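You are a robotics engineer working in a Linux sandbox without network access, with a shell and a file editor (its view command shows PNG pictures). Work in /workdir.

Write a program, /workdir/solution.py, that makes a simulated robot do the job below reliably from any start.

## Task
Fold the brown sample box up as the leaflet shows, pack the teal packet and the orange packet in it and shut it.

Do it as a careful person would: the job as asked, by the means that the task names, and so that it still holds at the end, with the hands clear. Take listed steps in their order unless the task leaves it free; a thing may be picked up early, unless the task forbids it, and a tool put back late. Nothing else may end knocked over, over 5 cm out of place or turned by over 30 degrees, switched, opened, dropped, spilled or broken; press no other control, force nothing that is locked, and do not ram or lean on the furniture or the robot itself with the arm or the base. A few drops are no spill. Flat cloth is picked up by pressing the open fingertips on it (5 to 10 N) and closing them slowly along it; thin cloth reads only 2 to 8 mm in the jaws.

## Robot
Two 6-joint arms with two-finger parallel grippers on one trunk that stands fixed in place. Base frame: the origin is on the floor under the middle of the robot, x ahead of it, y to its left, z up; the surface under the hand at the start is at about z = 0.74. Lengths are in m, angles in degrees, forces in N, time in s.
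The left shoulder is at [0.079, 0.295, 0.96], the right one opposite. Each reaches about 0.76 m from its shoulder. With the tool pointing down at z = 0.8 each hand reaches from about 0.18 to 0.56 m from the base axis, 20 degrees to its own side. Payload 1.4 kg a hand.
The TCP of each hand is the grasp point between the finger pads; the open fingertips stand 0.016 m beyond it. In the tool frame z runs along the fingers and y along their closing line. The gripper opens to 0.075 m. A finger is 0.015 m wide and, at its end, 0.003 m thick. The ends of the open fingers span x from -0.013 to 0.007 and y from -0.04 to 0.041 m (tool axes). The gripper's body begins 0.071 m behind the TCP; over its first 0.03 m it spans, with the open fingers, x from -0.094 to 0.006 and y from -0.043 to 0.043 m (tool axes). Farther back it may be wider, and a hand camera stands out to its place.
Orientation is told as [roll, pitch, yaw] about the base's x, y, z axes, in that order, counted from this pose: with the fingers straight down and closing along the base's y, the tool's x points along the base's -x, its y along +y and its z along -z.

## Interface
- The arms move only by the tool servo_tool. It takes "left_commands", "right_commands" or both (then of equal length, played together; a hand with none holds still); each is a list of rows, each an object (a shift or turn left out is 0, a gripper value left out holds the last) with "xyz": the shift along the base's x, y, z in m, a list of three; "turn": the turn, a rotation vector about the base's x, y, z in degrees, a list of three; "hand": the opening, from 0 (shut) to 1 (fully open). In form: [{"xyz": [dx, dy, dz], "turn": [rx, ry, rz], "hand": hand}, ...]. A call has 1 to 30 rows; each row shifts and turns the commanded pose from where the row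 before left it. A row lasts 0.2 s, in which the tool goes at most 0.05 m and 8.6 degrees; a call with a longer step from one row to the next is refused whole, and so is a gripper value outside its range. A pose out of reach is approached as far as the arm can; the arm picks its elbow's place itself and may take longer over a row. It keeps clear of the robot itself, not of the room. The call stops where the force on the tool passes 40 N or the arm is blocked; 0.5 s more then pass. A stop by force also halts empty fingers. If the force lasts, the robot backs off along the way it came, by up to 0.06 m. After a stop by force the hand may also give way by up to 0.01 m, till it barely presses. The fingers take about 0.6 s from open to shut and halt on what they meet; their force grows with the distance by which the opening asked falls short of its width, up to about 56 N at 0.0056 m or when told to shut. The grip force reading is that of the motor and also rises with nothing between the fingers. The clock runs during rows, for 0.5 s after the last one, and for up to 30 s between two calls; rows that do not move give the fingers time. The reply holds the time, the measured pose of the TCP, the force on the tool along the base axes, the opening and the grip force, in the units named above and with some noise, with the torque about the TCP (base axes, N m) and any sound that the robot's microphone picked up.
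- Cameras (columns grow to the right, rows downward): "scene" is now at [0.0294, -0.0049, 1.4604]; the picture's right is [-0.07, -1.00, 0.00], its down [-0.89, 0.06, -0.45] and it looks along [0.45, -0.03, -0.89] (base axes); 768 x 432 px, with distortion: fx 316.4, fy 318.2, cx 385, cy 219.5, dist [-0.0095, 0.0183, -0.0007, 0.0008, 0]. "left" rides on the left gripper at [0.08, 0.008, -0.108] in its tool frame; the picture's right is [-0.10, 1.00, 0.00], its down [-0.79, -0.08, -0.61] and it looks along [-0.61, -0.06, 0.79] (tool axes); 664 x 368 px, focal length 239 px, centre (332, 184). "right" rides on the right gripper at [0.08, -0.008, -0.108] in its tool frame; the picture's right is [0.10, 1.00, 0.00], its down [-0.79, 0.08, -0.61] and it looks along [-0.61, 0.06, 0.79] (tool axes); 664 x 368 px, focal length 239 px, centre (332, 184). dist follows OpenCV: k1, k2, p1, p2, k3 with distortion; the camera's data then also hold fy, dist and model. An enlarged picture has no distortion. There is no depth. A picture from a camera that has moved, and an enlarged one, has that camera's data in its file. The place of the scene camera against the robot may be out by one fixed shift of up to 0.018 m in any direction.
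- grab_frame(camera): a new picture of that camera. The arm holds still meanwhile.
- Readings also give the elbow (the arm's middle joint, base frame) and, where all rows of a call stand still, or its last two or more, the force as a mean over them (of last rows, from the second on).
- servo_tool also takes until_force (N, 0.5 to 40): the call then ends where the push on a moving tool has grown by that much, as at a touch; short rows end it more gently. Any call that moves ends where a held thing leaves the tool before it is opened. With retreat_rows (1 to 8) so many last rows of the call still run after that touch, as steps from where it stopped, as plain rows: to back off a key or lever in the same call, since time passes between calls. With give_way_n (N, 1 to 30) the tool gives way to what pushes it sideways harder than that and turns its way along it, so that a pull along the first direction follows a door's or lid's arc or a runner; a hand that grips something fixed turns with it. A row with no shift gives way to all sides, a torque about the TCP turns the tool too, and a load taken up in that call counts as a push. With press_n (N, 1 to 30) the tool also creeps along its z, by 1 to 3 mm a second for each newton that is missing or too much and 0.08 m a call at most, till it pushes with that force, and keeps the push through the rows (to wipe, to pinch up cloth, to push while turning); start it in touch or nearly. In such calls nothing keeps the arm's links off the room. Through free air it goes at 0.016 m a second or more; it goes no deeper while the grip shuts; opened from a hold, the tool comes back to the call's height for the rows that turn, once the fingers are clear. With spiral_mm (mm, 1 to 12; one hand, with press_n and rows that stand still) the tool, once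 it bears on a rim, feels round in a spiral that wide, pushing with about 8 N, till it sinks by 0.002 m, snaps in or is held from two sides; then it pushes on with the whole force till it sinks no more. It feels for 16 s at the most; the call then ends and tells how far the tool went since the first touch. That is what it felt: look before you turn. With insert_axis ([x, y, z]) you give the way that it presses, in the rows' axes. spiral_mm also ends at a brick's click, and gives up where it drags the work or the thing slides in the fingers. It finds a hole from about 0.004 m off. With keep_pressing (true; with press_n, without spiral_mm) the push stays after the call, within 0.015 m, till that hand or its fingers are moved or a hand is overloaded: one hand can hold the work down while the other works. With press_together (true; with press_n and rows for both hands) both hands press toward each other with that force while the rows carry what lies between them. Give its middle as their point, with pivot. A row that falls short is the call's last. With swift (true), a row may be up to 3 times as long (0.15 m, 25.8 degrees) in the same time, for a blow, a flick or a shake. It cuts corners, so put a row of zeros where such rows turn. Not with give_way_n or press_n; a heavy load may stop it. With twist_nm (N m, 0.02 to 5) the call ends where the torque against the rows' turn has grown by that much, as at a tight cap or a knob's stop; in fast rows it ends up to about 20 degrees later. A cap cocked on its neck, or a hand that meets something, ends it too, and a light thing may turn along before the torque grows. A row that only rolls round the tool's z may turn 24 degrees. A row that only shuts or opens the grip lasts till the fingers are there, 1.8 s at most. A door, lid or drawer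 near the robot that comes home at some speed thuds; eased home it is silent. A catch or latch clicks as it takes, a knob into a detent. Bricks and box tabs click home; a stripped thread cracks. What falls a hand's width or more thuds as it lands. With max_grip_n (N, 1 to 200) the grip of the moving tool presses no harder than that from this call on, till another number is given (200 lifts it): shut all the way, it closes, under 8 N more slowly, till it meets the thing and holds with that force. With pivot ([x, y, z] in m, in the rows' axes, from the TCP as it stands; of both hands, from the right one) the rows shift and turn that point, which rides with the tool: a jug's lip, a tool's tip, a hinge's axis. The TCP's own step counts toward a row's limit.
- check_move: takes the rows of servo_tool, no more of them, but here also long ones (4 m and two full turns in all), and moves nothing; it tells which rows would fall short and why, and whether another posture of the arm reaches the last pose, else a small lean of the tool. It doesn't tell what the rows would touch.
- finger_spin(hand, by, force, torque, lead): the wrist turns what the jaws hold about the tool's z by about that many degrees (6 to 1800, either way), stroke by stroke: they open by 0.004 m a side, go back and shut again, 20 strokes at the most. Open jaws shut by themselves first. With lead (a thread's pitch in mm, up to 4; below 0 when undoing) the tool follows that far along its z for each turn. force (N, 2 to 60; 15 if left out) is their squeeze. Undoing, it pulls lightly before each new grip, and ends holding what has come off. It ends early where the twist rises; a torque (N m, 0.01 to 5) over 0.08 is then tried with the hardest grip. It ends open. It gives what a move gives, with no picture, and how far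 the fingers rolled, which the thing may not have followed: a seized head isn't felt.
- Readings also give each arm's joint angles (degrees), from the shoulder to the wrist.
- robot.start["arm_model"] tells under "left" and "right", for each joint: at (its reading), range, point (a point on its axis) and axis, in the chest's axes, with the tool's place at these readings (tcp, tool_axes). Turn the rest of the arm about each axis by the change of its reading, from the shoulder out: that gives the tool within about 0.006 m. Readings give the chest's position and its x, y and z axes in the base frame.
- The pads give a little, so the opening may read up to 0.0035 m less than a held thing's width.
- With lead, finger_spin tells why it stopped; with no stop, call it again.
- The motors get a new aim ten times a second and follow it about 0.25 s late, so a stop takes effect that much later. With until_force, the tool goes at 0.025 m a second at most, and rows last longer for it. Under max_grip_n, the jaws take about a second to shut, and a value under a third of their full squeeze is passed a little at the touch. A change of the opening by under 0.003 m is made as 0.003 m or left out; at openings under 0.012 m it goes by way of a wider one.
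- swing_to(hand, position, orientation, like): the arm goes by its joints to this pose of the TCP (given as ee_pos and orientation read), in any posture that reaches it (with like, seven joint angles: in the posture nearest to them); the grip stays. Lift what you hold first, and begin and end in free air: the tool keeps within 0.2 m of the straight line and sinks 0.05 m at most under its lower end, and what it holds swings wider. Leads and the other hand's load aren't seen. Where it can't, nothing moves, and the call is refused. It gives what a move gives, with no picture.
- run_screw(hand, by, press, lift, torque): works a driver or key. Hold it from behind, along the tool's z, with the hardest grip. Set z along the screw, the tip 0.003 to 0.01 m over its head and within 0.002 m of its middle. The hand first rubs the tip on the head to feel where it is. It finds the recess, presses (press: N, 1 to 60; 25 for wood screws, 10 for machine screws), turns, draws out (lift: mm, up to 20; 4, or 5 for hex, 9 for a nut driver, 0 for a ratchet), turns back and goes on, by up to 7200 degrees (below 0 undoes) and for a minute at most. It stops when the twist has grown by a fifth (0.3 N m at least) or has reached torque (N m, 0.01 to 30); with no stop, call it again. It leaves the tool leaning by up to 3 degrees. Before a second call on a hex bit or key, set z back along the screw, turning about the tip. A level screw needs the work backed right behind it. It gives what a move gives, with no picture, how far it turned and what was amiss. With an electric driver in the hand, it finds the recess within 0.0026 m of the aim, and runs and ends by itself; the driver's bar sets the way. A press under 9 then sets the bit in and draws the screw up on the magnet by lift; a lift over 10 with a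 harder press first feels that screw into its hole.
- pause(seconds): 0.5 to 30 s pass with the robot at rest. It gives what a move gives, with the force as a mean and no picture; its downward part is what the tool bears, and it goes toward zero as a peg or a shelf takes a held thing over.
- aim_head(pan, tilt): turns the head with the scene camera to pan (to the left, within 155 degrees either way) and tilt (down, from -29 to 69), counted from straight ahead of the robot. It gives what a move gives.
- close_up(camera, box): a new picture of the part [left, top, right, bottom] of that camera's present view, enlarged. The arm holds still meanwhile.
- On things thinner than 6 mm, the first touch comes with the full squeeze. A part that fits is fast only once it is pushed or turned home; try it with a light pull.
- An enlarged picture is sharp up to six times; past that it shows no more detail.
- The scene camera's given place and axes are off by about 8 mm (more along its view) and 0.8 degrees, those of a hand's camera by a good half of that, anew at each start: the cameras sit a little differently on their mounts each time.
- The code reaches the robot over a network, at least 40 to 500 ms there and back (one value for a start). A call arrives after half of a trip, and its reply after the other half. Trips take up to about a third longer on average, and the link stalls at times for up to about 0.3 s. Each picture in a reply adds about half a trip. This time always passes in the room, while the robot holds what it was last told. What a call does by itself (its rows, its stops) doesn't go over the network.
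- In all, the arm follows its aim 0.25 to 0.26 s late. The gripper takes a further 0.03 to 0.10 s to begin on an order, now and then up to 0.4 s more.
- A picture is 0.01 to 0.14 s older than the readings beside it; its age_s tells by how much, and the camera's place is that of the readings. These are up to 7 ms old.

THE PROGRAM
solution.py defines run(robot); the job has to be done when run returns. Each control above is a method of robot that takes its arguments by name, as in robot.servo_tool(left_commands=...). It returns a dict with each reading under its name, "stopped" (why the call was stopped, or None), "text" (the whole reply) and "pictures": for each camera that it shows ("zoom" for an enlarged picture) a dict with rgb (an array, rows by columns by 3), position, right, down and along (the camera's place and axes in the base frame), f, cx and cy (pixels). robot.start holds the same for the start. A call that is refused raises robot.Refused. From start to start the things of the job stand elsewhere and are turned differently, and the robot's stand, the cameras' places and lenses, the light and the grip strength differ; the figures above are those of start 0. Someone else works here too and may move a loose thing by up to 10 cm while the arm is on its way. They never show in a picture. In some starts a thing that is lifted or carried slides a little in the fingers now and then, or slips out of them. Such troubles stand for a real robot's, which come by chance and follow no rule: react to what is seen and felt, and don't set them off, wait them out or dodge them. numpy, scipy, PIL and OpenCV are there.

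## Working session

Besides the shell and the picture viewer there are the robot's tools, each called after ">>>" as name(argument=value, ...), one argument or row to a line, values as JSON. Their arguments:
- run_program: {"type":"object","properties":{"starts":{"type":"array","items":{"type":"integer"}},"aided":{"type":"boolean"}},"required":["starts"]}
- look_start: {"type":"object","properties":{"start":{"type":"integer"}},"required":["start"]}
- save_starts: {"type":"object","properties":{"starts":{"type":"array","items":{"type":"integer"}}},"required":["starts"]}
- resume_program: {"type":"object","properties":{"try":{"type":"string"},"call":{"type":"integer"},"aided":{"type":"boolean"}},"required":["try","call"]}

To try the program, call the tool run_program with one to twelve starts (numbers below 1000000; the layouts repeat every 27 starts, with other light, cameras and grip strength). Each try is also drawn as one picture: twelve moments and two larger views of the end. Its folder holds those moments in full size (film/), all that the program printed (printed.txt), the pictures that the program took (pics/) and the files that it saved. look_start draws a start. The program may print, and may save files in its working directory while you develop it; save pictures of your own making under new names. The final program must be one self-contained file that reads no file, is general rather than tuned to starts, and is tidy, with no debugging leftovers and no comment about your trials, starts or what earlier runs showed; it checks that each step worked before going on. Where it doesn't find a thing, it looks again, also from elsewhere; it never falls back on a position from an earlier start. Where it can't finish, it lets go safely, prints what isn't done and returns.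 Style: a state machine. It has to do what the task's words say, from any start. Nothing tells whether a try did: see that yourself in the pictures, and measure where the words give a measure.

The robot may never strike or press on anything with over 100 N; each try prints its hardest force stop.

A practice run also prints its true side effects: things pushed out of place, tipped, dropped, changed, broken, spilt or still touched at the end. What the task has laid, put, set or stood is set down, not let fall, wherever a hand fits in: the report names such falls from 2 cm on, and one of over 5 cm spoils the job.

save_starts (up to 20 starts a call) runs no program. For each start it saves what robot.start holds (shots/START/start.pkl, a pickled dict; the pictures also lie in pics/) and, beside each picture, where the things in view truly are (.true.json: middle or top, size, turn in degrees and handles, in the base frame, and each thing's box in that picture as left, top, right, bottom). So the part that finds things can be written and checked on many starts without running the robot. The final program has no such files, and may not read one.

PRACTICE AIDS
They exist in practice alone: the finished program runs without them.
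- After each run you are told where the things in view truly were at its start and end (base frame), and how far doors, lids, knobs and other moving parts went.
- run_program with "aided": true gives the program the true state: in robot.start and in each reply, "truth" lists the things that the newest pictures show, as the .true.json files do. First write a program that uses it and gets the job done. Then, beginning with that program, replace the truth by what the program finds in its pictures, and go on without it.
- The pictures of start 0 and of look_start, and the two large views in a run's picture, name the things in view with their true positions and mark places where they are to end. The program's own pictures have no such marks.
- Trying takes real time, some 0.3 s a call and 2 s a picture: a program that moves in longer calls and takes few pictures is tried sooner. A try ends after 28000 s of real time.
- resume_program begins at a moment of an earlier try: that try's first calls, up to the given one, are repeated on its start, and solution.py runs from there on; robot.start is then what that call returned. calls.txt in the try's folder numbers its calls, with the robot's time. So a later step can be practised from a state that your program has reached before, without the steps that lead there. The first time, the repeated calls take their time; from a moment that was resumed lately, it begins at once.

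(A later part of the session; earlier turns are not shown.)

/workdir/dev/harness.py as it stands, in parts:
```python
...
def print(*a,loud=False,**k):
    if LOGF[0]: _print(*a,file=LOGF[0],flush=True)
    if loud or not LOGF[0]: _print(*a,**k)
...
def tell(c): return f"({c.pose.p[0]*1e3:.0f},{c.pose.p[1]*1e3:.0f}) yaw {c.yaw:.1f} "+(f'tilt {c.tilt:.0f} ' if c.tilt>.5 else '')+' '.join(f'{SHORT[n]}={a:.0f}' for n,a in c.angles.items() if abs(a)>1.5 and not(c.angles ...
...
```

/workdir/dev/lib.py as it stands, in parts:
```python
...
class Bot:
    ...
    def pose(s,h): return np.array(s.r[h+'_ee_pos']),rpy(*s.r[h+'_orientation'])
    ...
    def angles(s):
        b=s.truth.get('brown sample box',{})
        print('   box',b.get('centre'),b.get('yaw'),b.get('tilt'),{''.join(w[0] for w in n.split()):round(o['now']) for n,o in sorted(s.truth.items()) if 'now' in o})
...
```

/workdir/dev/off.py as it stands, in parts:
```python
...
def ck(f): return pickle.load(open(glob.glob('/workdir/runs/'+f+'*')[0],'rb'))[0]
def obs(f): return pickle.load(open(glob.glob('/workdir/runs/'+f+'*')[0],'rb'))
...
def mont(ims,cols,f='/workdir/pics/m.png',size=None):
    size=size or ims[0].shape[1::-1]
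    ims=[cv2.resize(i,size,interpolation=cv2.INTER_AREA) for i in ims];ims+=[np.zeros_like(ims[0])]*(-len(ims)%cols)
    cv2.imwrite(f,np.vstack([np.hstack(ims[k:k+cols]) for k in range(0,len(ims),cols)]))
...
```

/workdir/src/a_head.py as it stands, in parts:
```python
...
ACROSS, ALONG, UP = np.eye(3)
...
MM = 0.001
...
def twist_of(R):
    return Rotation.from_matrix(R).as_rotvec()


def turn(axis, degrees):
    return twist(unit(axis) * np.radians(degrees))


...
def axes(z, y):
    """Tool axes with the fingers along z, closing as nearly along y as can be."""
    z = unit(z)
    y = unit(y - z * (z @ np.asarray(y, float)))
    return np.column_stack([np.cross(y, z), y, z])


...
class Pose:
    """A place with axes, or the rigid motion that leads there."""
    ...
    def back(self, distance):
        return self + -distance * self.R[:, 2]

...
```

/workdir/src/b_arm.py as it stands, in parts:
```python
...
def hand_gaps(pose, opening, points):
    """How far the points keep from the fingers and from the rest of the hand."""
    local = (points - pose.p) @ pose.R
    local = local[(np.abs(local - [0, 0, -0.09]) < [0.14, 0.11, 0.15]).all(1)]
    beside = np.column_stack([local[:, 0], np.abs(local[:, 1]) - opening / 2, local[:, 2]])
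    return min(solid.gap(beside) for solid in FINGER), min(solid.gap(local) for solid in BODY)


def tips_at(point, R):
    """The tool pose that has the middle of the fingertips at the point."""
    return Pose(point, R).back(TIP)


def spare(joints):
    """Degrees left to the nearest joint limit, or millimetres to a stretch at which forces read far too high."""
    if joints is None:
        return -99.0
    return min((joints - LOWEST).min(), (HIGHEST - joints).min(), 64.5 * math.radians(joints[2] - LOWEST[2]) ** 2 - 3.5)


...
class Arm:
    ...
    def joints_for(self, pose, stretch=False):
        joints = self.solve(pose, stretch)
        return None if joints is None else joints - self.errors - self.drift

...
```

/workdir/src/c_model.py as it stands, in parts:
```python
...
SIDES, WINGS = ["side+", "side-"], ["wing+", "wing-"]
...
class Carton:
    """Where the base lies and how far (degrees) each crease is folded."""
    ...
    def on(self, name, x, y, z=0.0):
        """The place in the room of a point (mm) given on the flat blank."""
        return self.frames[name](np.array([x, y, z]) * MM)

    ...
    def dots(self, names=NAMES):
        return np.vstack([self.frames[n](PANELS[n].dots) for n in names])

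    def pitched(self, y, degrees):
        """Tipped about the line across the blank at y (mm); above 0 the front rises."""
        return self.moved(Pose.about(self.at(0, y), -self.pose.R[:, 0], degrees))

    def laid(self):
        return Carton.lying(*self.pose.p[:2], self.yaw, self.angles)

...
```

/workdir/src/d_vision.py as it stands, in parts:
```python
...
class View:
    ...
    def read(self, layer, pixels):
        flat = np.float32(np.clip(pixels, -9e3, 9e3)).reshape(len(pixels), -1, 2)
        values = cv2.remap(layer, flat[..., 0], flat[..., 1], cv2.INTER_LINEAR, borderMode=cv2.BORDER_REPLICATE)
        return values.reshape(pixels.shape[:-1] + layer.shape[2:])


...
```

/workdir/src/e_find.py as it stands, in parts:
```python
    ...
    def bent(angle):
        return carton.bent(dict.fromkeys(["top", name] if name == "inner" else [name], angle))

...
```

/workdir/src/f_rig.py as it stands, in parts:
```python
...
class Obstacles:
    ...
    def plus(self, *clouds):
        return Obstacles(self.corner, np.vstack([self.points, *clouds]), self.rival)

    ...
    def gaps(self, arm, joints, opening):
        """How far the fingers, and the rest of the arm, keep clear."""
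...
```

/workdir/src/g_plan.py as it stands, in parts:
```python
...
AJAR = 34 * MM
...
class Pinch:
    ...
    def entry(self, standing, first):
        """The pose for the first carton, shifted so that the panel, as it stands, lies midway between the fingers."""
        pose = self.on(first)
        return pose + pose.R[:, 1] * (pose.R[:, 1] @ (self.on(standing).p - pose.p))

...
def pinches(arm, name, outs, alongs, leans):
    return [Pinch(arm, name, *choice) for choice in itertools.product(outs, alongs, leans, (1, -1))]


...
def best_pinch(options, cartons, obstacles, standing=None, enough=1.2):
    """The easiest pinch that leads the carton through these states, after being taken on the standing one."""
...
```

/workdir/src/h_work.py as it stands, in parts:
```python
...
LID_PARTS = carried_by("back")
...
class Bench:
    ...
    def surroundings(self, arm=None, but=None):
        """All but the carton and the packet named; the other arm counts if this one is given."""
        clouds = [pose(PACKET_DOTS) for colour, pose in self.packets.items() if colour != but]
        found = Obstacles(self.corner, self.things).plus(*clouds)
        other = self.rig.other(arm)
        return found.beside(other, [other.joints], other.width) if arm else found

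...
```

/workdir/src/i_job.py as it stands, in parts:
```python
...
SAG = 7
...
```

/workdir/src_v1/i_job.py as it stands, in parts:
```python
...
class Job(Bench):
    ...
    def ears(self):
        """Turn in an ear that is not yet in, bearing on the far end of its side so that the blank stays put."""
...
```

View /workdir/pics/m.png

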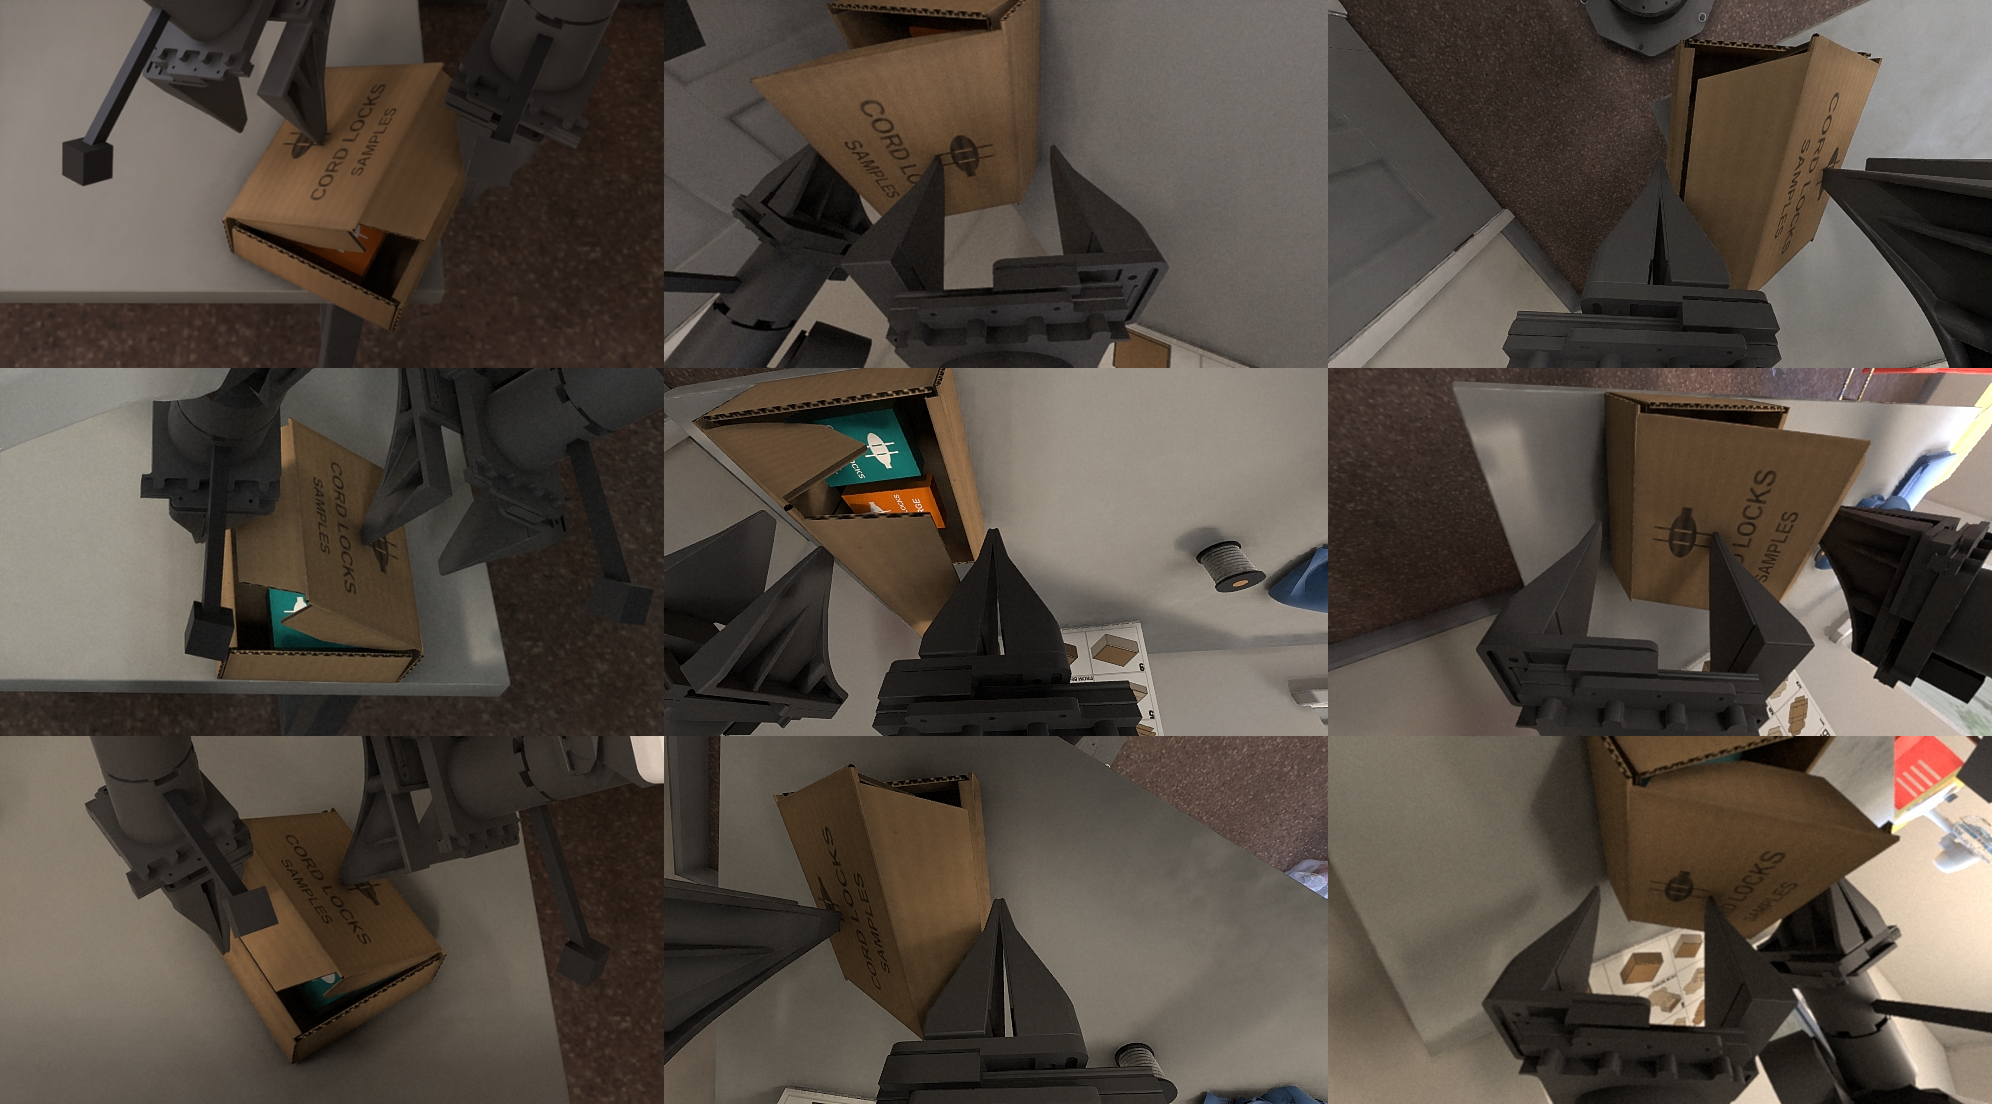

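```bash
cd /workdir; cat > /tmp/t.py <<'E'
exec(open('/workdir/dev/off.py').read())
job=ck('074_start35/ck_0091');j2=ck('074_start35/ck_0108')
print(job.corner,tell(job.carton),tell(j2.carton))
grips = pinches(job.left, "side-", [23], [0, -20, 20], range(-30, 61, 10))
def tipping(carton): return [carton, carton.pitched(262, 18).bent({"side+": carton.angles["side+"] - SAG})]
def raising(tipped):
    flat = tipped.pitched(262, -tipped.tilt).laid()
    return [tipped.bent({"side-": 15}), flat.bent({"side-": 50}), flat.bent({"side-": 100})]
for t in (tipping(job.carton)[-1],j2.carton):
    print(tell(t),t.pose.p,t.on('side-',-118,0),t.on('side+',118,0),np.degrees(twist_of(t.pose.R)))
    rs=sorted([(best_pinch([g],raising(t),job.surroundings(),t)[1],g.choice) for g in grips],reverse=True)[:5];print(rs)
    g=[g for g in grips if g.choice==rs[0][1]][0]
    e=g.entry(t,raising(t)[0])
    for w in(0,.022,.045): print(spare(g.arm.joints_for(e.back(w))),job.surroundings().plus(t.dots()).gaps(g.arm,g.arm.joints_for(e.back(w)),AJAR),job.surroundings().gaps(g.arm,g.arm.joints_for(e.back(w)),AJAR))
o=obs('074_start35/obs_0108');print('true',o[4].pose.p,o[4].on('side-',-118,0),o[4].on('side+',118,0),tell(o[4]))
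mont([v.rgb[...,::-1] for v in o[0]],3,size=(664,368))
E
python3 /tmp/t.py; grep -h -A3 "=== .* second_side" runs/07[34]*/log.txt | grep "look.*s+=" | cut -c1-150
```

```text
(np.float64(0.1790658894617364), np.float64(-0.18009746315168004)) (391,-50) yaw -77.0 s+=50 (403,-47) yaw -75.8 tilt 16 s+=39
(404,-48) yaw -77.0 tilt 18 s+=43 [ 0.404 -0.048  0.822] [0.377 0.067 0.822] [ 0.437 -0.148  0.852] [-15.196  12.092 -76.348]
[(np.float64(1.8440599063397969), (23, 0, 20, -1)), (np.float64(1.7150360698551237), (23, -20, 10, -1)), (np.float64(1.671437706045227), (23, -20, 20, -1)), (np.float64(1.6430537901062436), (23, 20, 30, -1)), (np.float64(1.5403494727865217), (23, 20, 20, -1))]
17.43549822893651 [0.011 0.024] [0.018 0.024]
18.238909618840353 [0.014 0.028] [0.027 0.028]
20.163528382705238 [0.015 0.033] [0.036 0.033]
(403,-47) yaw -75.8 tilt 16 s+=39 [ 0.403 -0.047  0.816] [0.374 0.067 0.807] [ 0.437 -0.147  0.853] [-16.326   6.728 -75.892]
[(np.float64(0.014234399706889127), (23, -20, 10, -1)), (np.float64(-0.1882649094887352), (23, 0, 20, -1)), (np.float64(-0.3540242260646477), (23, -20, 0, -1)), (np.float64(-0.5737378379170792), (23, 0, 0, 1)), (np.float64(-0.6248166942216632), (23, 20, 20, -1))]
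3.5862711516299015 [0.002 0.007] [0.002 0.007]
4.310977792294494 [0.004 0.01 ] [0.004 0.01 ]
6.519091761378135 [0.009 0.015] [0.009 0.015]
true [ 0.41  -0.047  0.815] [0.381 0.067 0.807] [ 0.444 -0.147  0.851] (410,-47) yaw -75.7 tilt 17 s+=39
 [95] look m=0.42/554 moved 4,6 err -5.1 7.2 0.5 s+=42/40 l[-1,-2,,2] r[0,2,0]
 [94] look m=0.47/560 moved 6,5 err -10.8 -0.1 0.4 s+=39/38 l[0,1,2] r[,1,-1,,0]
 [93] look m=0.43/581 moved 8,5 err 6.4 10.4 1.3 s+=39/39 l[1,0,1] r[2,0,0]
 [94] look m=0.39/560 moved 5,6 err -10.5 -6.2 -0.7 s+=38/37 l[0,1,1] r[-1,,1,,0]
 [108] look m=0.50/621 moved 6,5 err -6.5 -0.2 -0.2 s+=39/39 l[-2,,1,,1] r[1,0,0]
 [109] look m=0.34/580 moved 7,4 err -8.5 -3.2 -0.4 s+=43/43 l[1,2,0] r[,2,-2,,0]
 [103] look m=0.34/553 moved 6,5 err 3.2 5.6 0.5 s+=41/41 l[0,1,2] r[,0,-1,,0]
 [109] look m=0.45/591 moved 6,4 err 2.2 -6.2 -0.7 s+=41/40 l[1,2,1] r[1,1,1]
 [98] look m=0.46/582 moved 6,5 err -5.1 -1.7 -0.0 s+=39/39 l[1,1,1] r[1,0,0]
```

View /workdir/pics/m.png

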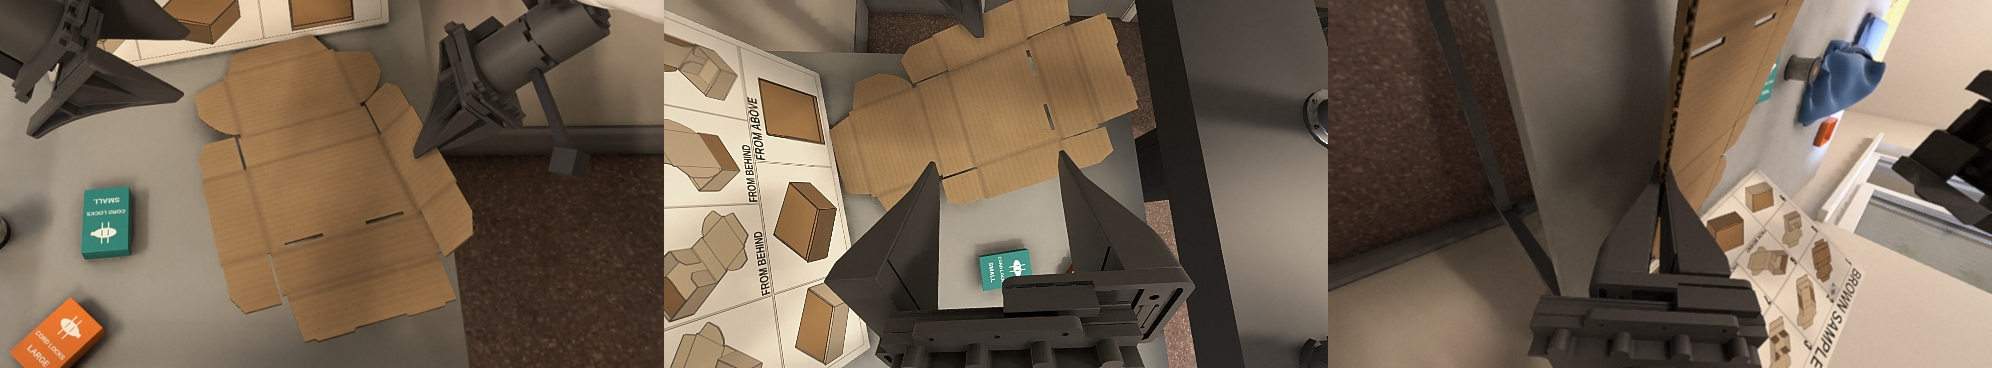

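```bash
cd /workdir; grep -A6 "=== .* second_side" runs/073_start4/log.txt runs/074_start50/log.txt runs/074_start53/log.txt| cut -c1-150; cat > /tmp/t.py <<'E'
exec(open('/workdir/dev/off.py').read())
job=ck('074_start36/ck_0883')
c=Carton(Pose(),job.carton.angles)
front=c.dots(['front','top','inner']);ears=c.dots(['back ear+','back ear-']);side=c.dots(SIDES);lid=c.dots(LID_PARTS)
print(front[:,1].max(),front[:,2].max(),ears[:,1].min(),ears[:,2].max(),side[:,0].max())
for lean in(15,0,30,-15,-30):
  for flip in(1,-1):
    R=turn(ACROSS,lean)@axes(-UP,flip*ACROSS)
    out=[]
    for y in(-2,5,12):
        p=tips_at(np.array([28,y,8.5])*MM,R)
        out.append([int(min(hand_gaps(p,.054,pts))*1e3) for pts in(front,ears,side,lid)])
    print(lean,flip,'wedge y',round(-R[1,0],2),out)
E
python3 /tmp/t.py
```

```text
-0.05466715032534886 0.049060294396588044 0.058299999999982685 0.04529999999999999 0.07150000000000001
15 1 wedge y -0.97 [[-10, 49, -5, 19], [-8, 42, -5, 14], [-4, 36, -5, 11]]
15 -1 wedge y 0.97 [[33, 31, -1, 15], [40, 25, -1, 10], [46, 19, -1, 5]]
0 1 wedge y -1.0 [[5, 53, 0, 5], [10, 46, 0, 5], [15, 39, 0, 5]]
0 -1 wedge y 1.0 [[45, 13, 0, -7], [52, 9, 0, -12], [59, 4, 0, -13]]
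30 1 wedge y -0.87 [[-12, 42, -8, 43], [-13, 36, -9, 37], [-13, 30, -10, 32]]
30 -1 wedge y 0.87 [[18, 46, -2, 39], [24, 39, -2, 34], [30, 32, -3, 29]]
-15 1 wedge y -0.97 [[22, 41, -1, -3], [28, 34, -1, -9], [34, 28, -1, -16]]
-15 -1 wedge y 0.97 [[41, -4, -5, -13], [48, -7, -4, -13], [55, -7, -4, -18]]
-30 1 wedge y -0.87 [[38, 26, -3, -6], [44, 20, -2, -9], [51, 14, -2, -12]]
-30 -1 wedge y 0.87 [[34, -12, -9, -29], [40, -11, -7, -29], [47, -10, -6, -29]]
```

```bash
cd /workdir; grep -h -B2 -A4 "out of reach" runs/07[34]*/log.txt | grep -v "hist\|look" | cut -c1-260 | head -50; grep -h "out of reach" runs/0[0-6]*/printed.txt | cut -c1-400 | sort | uniq | head -8
```

```text
=== 558 t=1070 real=1426 square_wing (381,-158) yaw -30.5 b=34 w+=56 w-=55
   !! 567 servo_tool ['right hand out of reach, approached as far as the arm can: row 3 (row ']
TROUBLE [567] square_wing: a move was cut short (out of reach) ['follow', 'drive', 'play']
     l err [ 14.6 -13.8  26.7] [-3.4 -4.8  0.2] w 0.0 F [-4.0, 2.6, 8.9]
     r err [0. 0. 0.] [0. 0. 0.] w 0.0 F [-2.4, 0.2, 0.6]
square_wing: a move was cut short (out of reach)
=== 567 t=1096 real=1452 recover (399,-158) yaw -31.3 tilt 34 b=34 w+=56 w-=52
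=== 583 t=1132 real=1485 lay_flat (397,-154) yaw -30.5 tilt 34 b=34 w+=56 w-=52
 [583] pinch right side- (23, 0, 30, -1)
--
 [695] pinch left side- (23, 0, 45, -1)
   !! 713 servo_tool ['left hand out of reach, approached as far as the arm can: row 4 (row 4']
TROUBLE [713] lay_flat: a move was cut short (out of reach) ['let_go', 'withdraw', 'follow', 'drive', 'play']
     l err [0. 0. 0.] [0. 0. 0.] w 0.034 F [2.6, -5.2, -4.4]
     r err [-0.1  2.2  1.1] [-0.5 -0.5  0.3] w 0.0751 F [0.9, -0.1, -1.7]
lay_flat: a move was cut short (out of reach)
=== 713 t=1368 real=1772 recover (386,-156) yaw -74.5 b=34 w+=104 w-=104
=== 723 t=1388 real=1798 bend_flap (386,-156) yaw -74.5 b=34 w+=104 w-=104
 [723] carry to [ 0.38  -0.146] -45
--
 [129] pinch left side- (23, 0, 40, -1)
   !! 147 servo_tool ['left hand out of reach, approached as far as the arm can: row 1 (row 1']
TROUBLE [147] second_side: a move was cut short (out of reach) ['overbend', 'let_go', 'grip', 'play']
     l err [0. 0. 0.] [0. 0. 0.] w 0.034 F [0.2, -0.8, -0.3]
     r err [-2.3  2.9  0.4] [0.6 0.6 0.3] w 0.0749 F [3.5, -2.7, 0.2]
second_side: a move was cut short (out of reach)
=== 147 t=300 real=357 recover (444,-205) yaw -89.5 s+=46 s-=50
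=== 157 t=325 real=382 square_side (444,-205) yaw -89.5 s+=46 s-=50
 [157] pinch right side+ (23, 0, 0, 1)
    raise Trouble(f"a move was cut short ({reply['stopped'] or 'out of reach'})")
   !! 134 servo_tool None ['left hand out of reach, approached as far as the arm can: row 10 (row 10: the arm would meet the other arm; short by 0.003 m and 3.0 degrees)']
   !! 189 servo_tool None ['left hand out of reach, approached as far as the arm can: row 26 (row 26: the arm would meet the other arm; short by 0.002 m and 4.0 degrees)']
   !! 190 servo_tool None ['left hand out of reach, approached as far as the arm can: row 25 (row 25: the arm would meet the other arm; short by 0.003 m and 3.0 degrees)']
   !! 206 servo_tool None ['left hand out of reach, approached as far as the arm can: row 21 (row 21: the arm would meet the other arm; short by 0.002 m and 3.0 degrees)']
   !! 416 servo_tool ['left hand out of reach, approached as far as the arm can: row 18 (row ']
   !! 64 servo_tool None ["left hand out of reach, approached as far as the arm can: row 16 (row 16: the arm would meet the robot's body; short by 0.009 m and 5.0 degrees)"]
>> None | ['left hand out of reach, approached as far as the arm can: row 2 (row 2: joint 4 at its end (1 is at the shoulder); short by 0.011 m and 0.0 degrees)', "left joints allow a turn about the tool's z of: [90.0, -150.0]"] [0.2987, 0.4528, 1.0298] [1.0, -0.5, 0.4] [-28.1, 11.1, 0.0, 81.0, 87.0, 90.7, -27.7]
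```

```bash
cd /workdir; cat > solution.py <<'E'
import numpy as np
def run(robot):
    def go(rows,**k):
        r=robot.servo_tool(left_commands=rows,**k)
        print([l for l in r['text'].split('\n') if 'reach' in l or 'command' in l],r['left_ee_pos'],r['left_orientation'],r['right_ee_pos'],r['left_gripper_width'])
    go([{"xyz":[0.02,0,0]}]*3)
    go([{"xyz":[-0.02,0,0]}]*3)
    go([{"xyz":[0.04,0,0]}]*8+[{"xyz":[0,0,0],"hand":0.5}],right_commands=[{"xyz":[0,-0.01,0]}]*9)
    go([{"xyz":[0,0,0]}]*2)
    go([{"xyz":[-0.04,0,0]}]*4)
    go([{"xyz":[0,-0.045,0]}]*12)
    go([{"xyz":[0,0,0]}]*2)
    go([{"xyz":[0,0.045,0]}]*3)
E
```

```text
(no output)
```

>>> run_program(
  starts=[0],
)

```text
start 0: the program ran to its end; ended at 12 s after 8 calls; force stops 0; side effects: none; picture: runs/075_start0/film.png
truly, at the start (base frame, m): brown sample box middle [0.386, -0.034, 0.741], turned -114.0 degrees; teal packet middle [0.317, 0.179, 0.749], turned -1.0 degrees; brown sample box inside top [0.388, -0.035, 0.743], turned -114.0 degrees; orange packet middle [0.532, 0.175, 0.749], turned -48.0 degrees; brown sample box right side middle [0.348, -0.122, 0.741], turned to -0.0 degrees (shut 90.0, open 0.0); brown sample box right front ear middle [0.268, -0.086, 0.741], turned to -0.0 degrees (shut 90.0, open 0.0); spool of white cord middle [0.45, 0.31, 0.763], turned 180.0 degrees; brown sample box front wall middle [0.308, 0.0, 0.741], turned to -0.0 degrees (shut 90.0, open 0.0); brown sample box wall top middle [0.283, 0.011, 0.741], turned to -0.0 degrees (shut 90.0, open 0.0); brown sample box right back ear middle [0.426, -0.156, 0.741], turned to 0.0 degrees (shut 90.0, open 0.0); brown sample box inner wall middle [0.258, 0.022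, 0.741], turned to 0.0 degrees (shut 90.0, open 0.0); brown sample box left front ear middle [0.345, 0.088, 0.741], turned to -0.0 degrees (shut 90.0, open 0.0); brown sample box back wall middle [0.465, -0.069, 0.741], turned to -0.0 degrees (shut 90.0, open 0.0); brown sample box left side middle [0.425, 0.053, 0.741], turned to -0.0 degrees (shut 90.0, open 0.0); brown sample box left back ear middle [0.503, 0.019, 0.741], turned to 0.0 degrees (shut 90.0, open 0.0); brown sample box right lid wing middle [0.507, -0.18, 0.741], turned to 0.0 degrees (shut 90.0, open 0.0)
truly, at the end (base frame, m): brown sample box middle [0.386, -0.034, 0.741], turned -114.0 degrees; teal packet middle [0.317, 0.179, 0.749], turned -1.0 degrees; brown sample box inside top [0.388, -0.035, 0.743], turned -114.0 degrees; orange packet middle [0.532, 0.175, 0.749], turned -48.0 degrees; brown sample box right side middle [0.348, -0.122, 0.741], turned to -0.0 degrees (shut 90.0, open 0.0); brown sample box right front ear middle [0.268, -0.086, 0.741], turned to -0.0 degrees (shut 90.0, open 0.0); brown sample box left front ear middle [0.345, 0.088, 0.741], turned to -0.0 degrees (shut 90.0, open 0.0); brown sample box right back ear middle [0.426, -0.156, 0.741], turned to 0.0 degrees (shut 90.0, open 0.0); brown sample box front wall middle [0.308, 0.0, 0.741], turned to -0.0 degrees (shut 90.0, open 0.0); brown sample box wall top middle [0.283, 0.011, 0.741], turned to -0.0 degrees (shut 90.0, open 0.0); brown sample box back wall middle [0.465, -0.069, 0.741], turned to -0.0 degrees (shut 90.0, open 0.0); brown sample box inner wall middle [0.258, 0.022, 0.741], turned to 0.0 degrees (shut 90.0, open 0.0); brown sample box left side middle [0.425, 0.053, 0.741], turned to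 -0.0 degrees (shut 90.0, open 0.0); spool of white cord middle [0.45, 0.31, 0.763], turned 180.0 degrees; brown sample box right lid wing middle [0.507, -0.18, 0.741], turned to 0.0 degrees (shut 90.0, open 0.0); brown sample box lid middle [0.539, -0.101, 0.741], turned to -0.0 degrees (shut 90.0, open 0.0)
truly, parts that move: brown sample box right side turns from 90 (shut) to 0 (open) degrees: -0 at the start, -0 to -0 on the way, -0 at the end; brown sample box right front ear turns from 90 (shut) to 0 (open) degrees: -0 at the start, -0 to -0 on the way, -0 at the end; brown sample box front wall turns from 90 (shut) to 0 (open) degrees: -0 at the start, -0 to -0 on the way, -0 at the end; brown sample box wall top turns from 90 (shut) to 0 (open) degrees: -0 at the start, -0 to -0 on the way, -0 at the end; brown sample box right back ear turns from 90 (shut) to 0 (open) degrees: 0 at the start, 0 to 0 on the way, 0 at the end; brown sample box inner wall turns from 90 (shut) to 0 (open) degrees: 0 at the start, 0 to 0 on the way, 0 at the end; brown sample box left front ear turns from 90 (shut) to 0 (open) degrees: -0 at the start, -0 to -0 on the way, -0 at the end; brown sample box back wall turns from 90 (shut) to 0 (open) degrees: -0 at the start, -0 to -0 on the way, -0 at the end
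[] [0.4438, 0.2063, 0.9539] [-0.4, -1.5, 0.0] [0.3284, -0.0749, 0.9519] 0.0749
[] [0.3828, 0.2113, 0.9508] [0.0, 0.2, -0.4] [0.3284, -0.0749, 0.9519] 0.0749
['left hand out of reach, approached as far as the arm can: row 3 (row 3: joint 4 at its end (1 is at the shoulder); short by 0.03 m and 0.0 degrees)'] [0.473, 0.2069, 0.9558] [-0.4, -1.6, 0.1] [0.3274, -0.104, 0.9495] 0.0749
[] [0.4733, 0.207, 0.9559] [-0.4, -1.7, 0.1] [0.3271, -0.1042, 0.9492] 0.0749
[] [0.3145, 0.2106, 0.9505] [-0.1, 0.2, -0.4] [0.3271, -0.1042, 0.9492] 0.0749
['left hand out of reach, approached as far as the arm can: row 4 (row 4: the arm would meet the other arm; short by 0.006 m and 0.0 degrees)'] [0.3122, 0.0359, 0.9502] [-1.2, -0.7, -0.5] [0.327, -0.1044, 0.9492] 0.0749
[] [0.3135, 0.0348, 0.9498] [-1.3, -0.9, -0.3] [0.327, -0.1044, 0.9492] 0.0749
[] [0.3126, 0.1679, 0.9499] [-0.1, 0.0, 0.3] [0.327, -0.1044, 0.9492] 0.0749
```

```bash
cd /workdir; cat dev/ed.py; cat dev/dry.py; cp -r src src_v2
```

```text
def sub(p,*pairs):
    p='/workdir/src/'+p if '/' not in p else p
    s=open(p).read()
    for a,b in zip(pairs[::2],pairs[1::2]):
        assert s.count(a)==1,(p,s.count(a),a)
        s=s.replace(a,b)
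    open(p,'w').write(s)
"""dry.py LAYOUTS: planning only, perfect robot"""
exec(open('/workdir/dev/off.py').read())
import signal
def drive(rig,paths,pace=1,openings=None):
    for arm,path in paths.items():
        arm.wanted=arm.joints=path[-1];arm.pose=arm.goal
        if openings and arm in openings and openings[arm]!=arm.opening: arm.opening=arm.width=openings[arm]
    rig.robot.n+=1
Rig.drive=drive;Rig.settle=lambda *a:None;Rig.wait=lambda *a:None;Rig.insist=lambda s,arm,pose,*a,**k:s.follow(arm,pose)
def grip(rig,arm,o,**k):
    arm.opening=arm.width=o;h=JOB[0].held.get(arm)
    if o==0 and k: arm.width=.0085 if h and h.name=='front' else .048 if k['max_grip_n']<20 else .002;rig.clicks+=2*bool(h and h.name=='front')
Rig.grip=grip;Rig.squeeze=lambda s,arm,o,f:grip(s,arm,o,max_grip_n=f)
rng=np.random.default_rng(1)
def look(job,**k):
    c=job.carton
    if c.tilt<1 and not job.held: job.carton=Carton.lying(*(c.pose.p[:2]+rng.normal(0,.003,2)),c.yaw+rng.normal(0,1.2),c.angles)
Job.look=look
def locate(s,c):
    if c not in s.packets: s.packed[c]=np.array([(-1)**len(s.packed)*.028,0,0])
Job.locate=locate
Rig.view=lambda *a:None
def find_packet(v,colour,*a): return JOB[0].packets.get(colour)
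_slide=Job.slide
def slide(s,arms,frame,spots,shift,*a):
    r=_slide(s,arms,frame,spots,shift,*a)
    for c,p in s.packets.items():
        if p is frame: s.packets[c]=p+.8*shift;LOG.append('DRAG')
    return r
Job.slide=slide
LOG=[]
def say(*a):
    if a[0]=='carry to': LOG.append(f'>({a[1][0]*100:.0f},{a[1][1]*100:.0f},{a[2]})')
    elif a[0]=='pinch': LOG.append(a[1][0].upper())
def T(): return ''
AB=dict(first_side='s1',second_side='s2',square_side='sq',turn_ear='ear',raise_front='fr',lock_front='lock',raise_back='bk',raise_wing='w',square_wing='W',bend_flap='fl',bend_lid='lid')
def dry(k):
    job=pickle.load(open(f'/workdir/dev/stock/{k}.pkl','rb'));JOB[0]=job;LOG.clear();job.rig.robot=types.SimpleNamespace(n=0)
    for k_,v in Job(types.SimpleNamespace(start=st0)).__dict__.items(): job.__dict__.setdefault(k_,v)
    for a in job.rig.arms: a.holds=False
    t0=time.time();n=0;st=job.decide
    try:
        while n<45:
            st=job.decide() if st==job.decide else st;n+=1;job.tries[st and st.__name__]+=1
            if st==job.finish: break
            LOG.append(' '+AB.get(st.__name__,st.__name__)+':');t=time.time();st=st()
            if time.time()-t>25: LOG.append(f'[{time.time()-t:.0f}s]')
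        else: LOG.append(' LOOP')
    except Trouble as e:
        LOG.append(f' FAIL {e} {[f.name for f in traceback.extract_tb(sys.exc_info()[2])][1:]} {tell(job.carton)}');pickle.dump(job,open(f'/tmp/dry_{k}.pkl','wb'))
    print(k,np.round(job.corner,2),''.join(LOG),f'| {time.time()-t0:.0f}s carries {sum(l[0]==">" for l in LOG)}',flush=True)
if __name__=='__main__':
    for k in sys.argv[1:]: dry(int(k))
```

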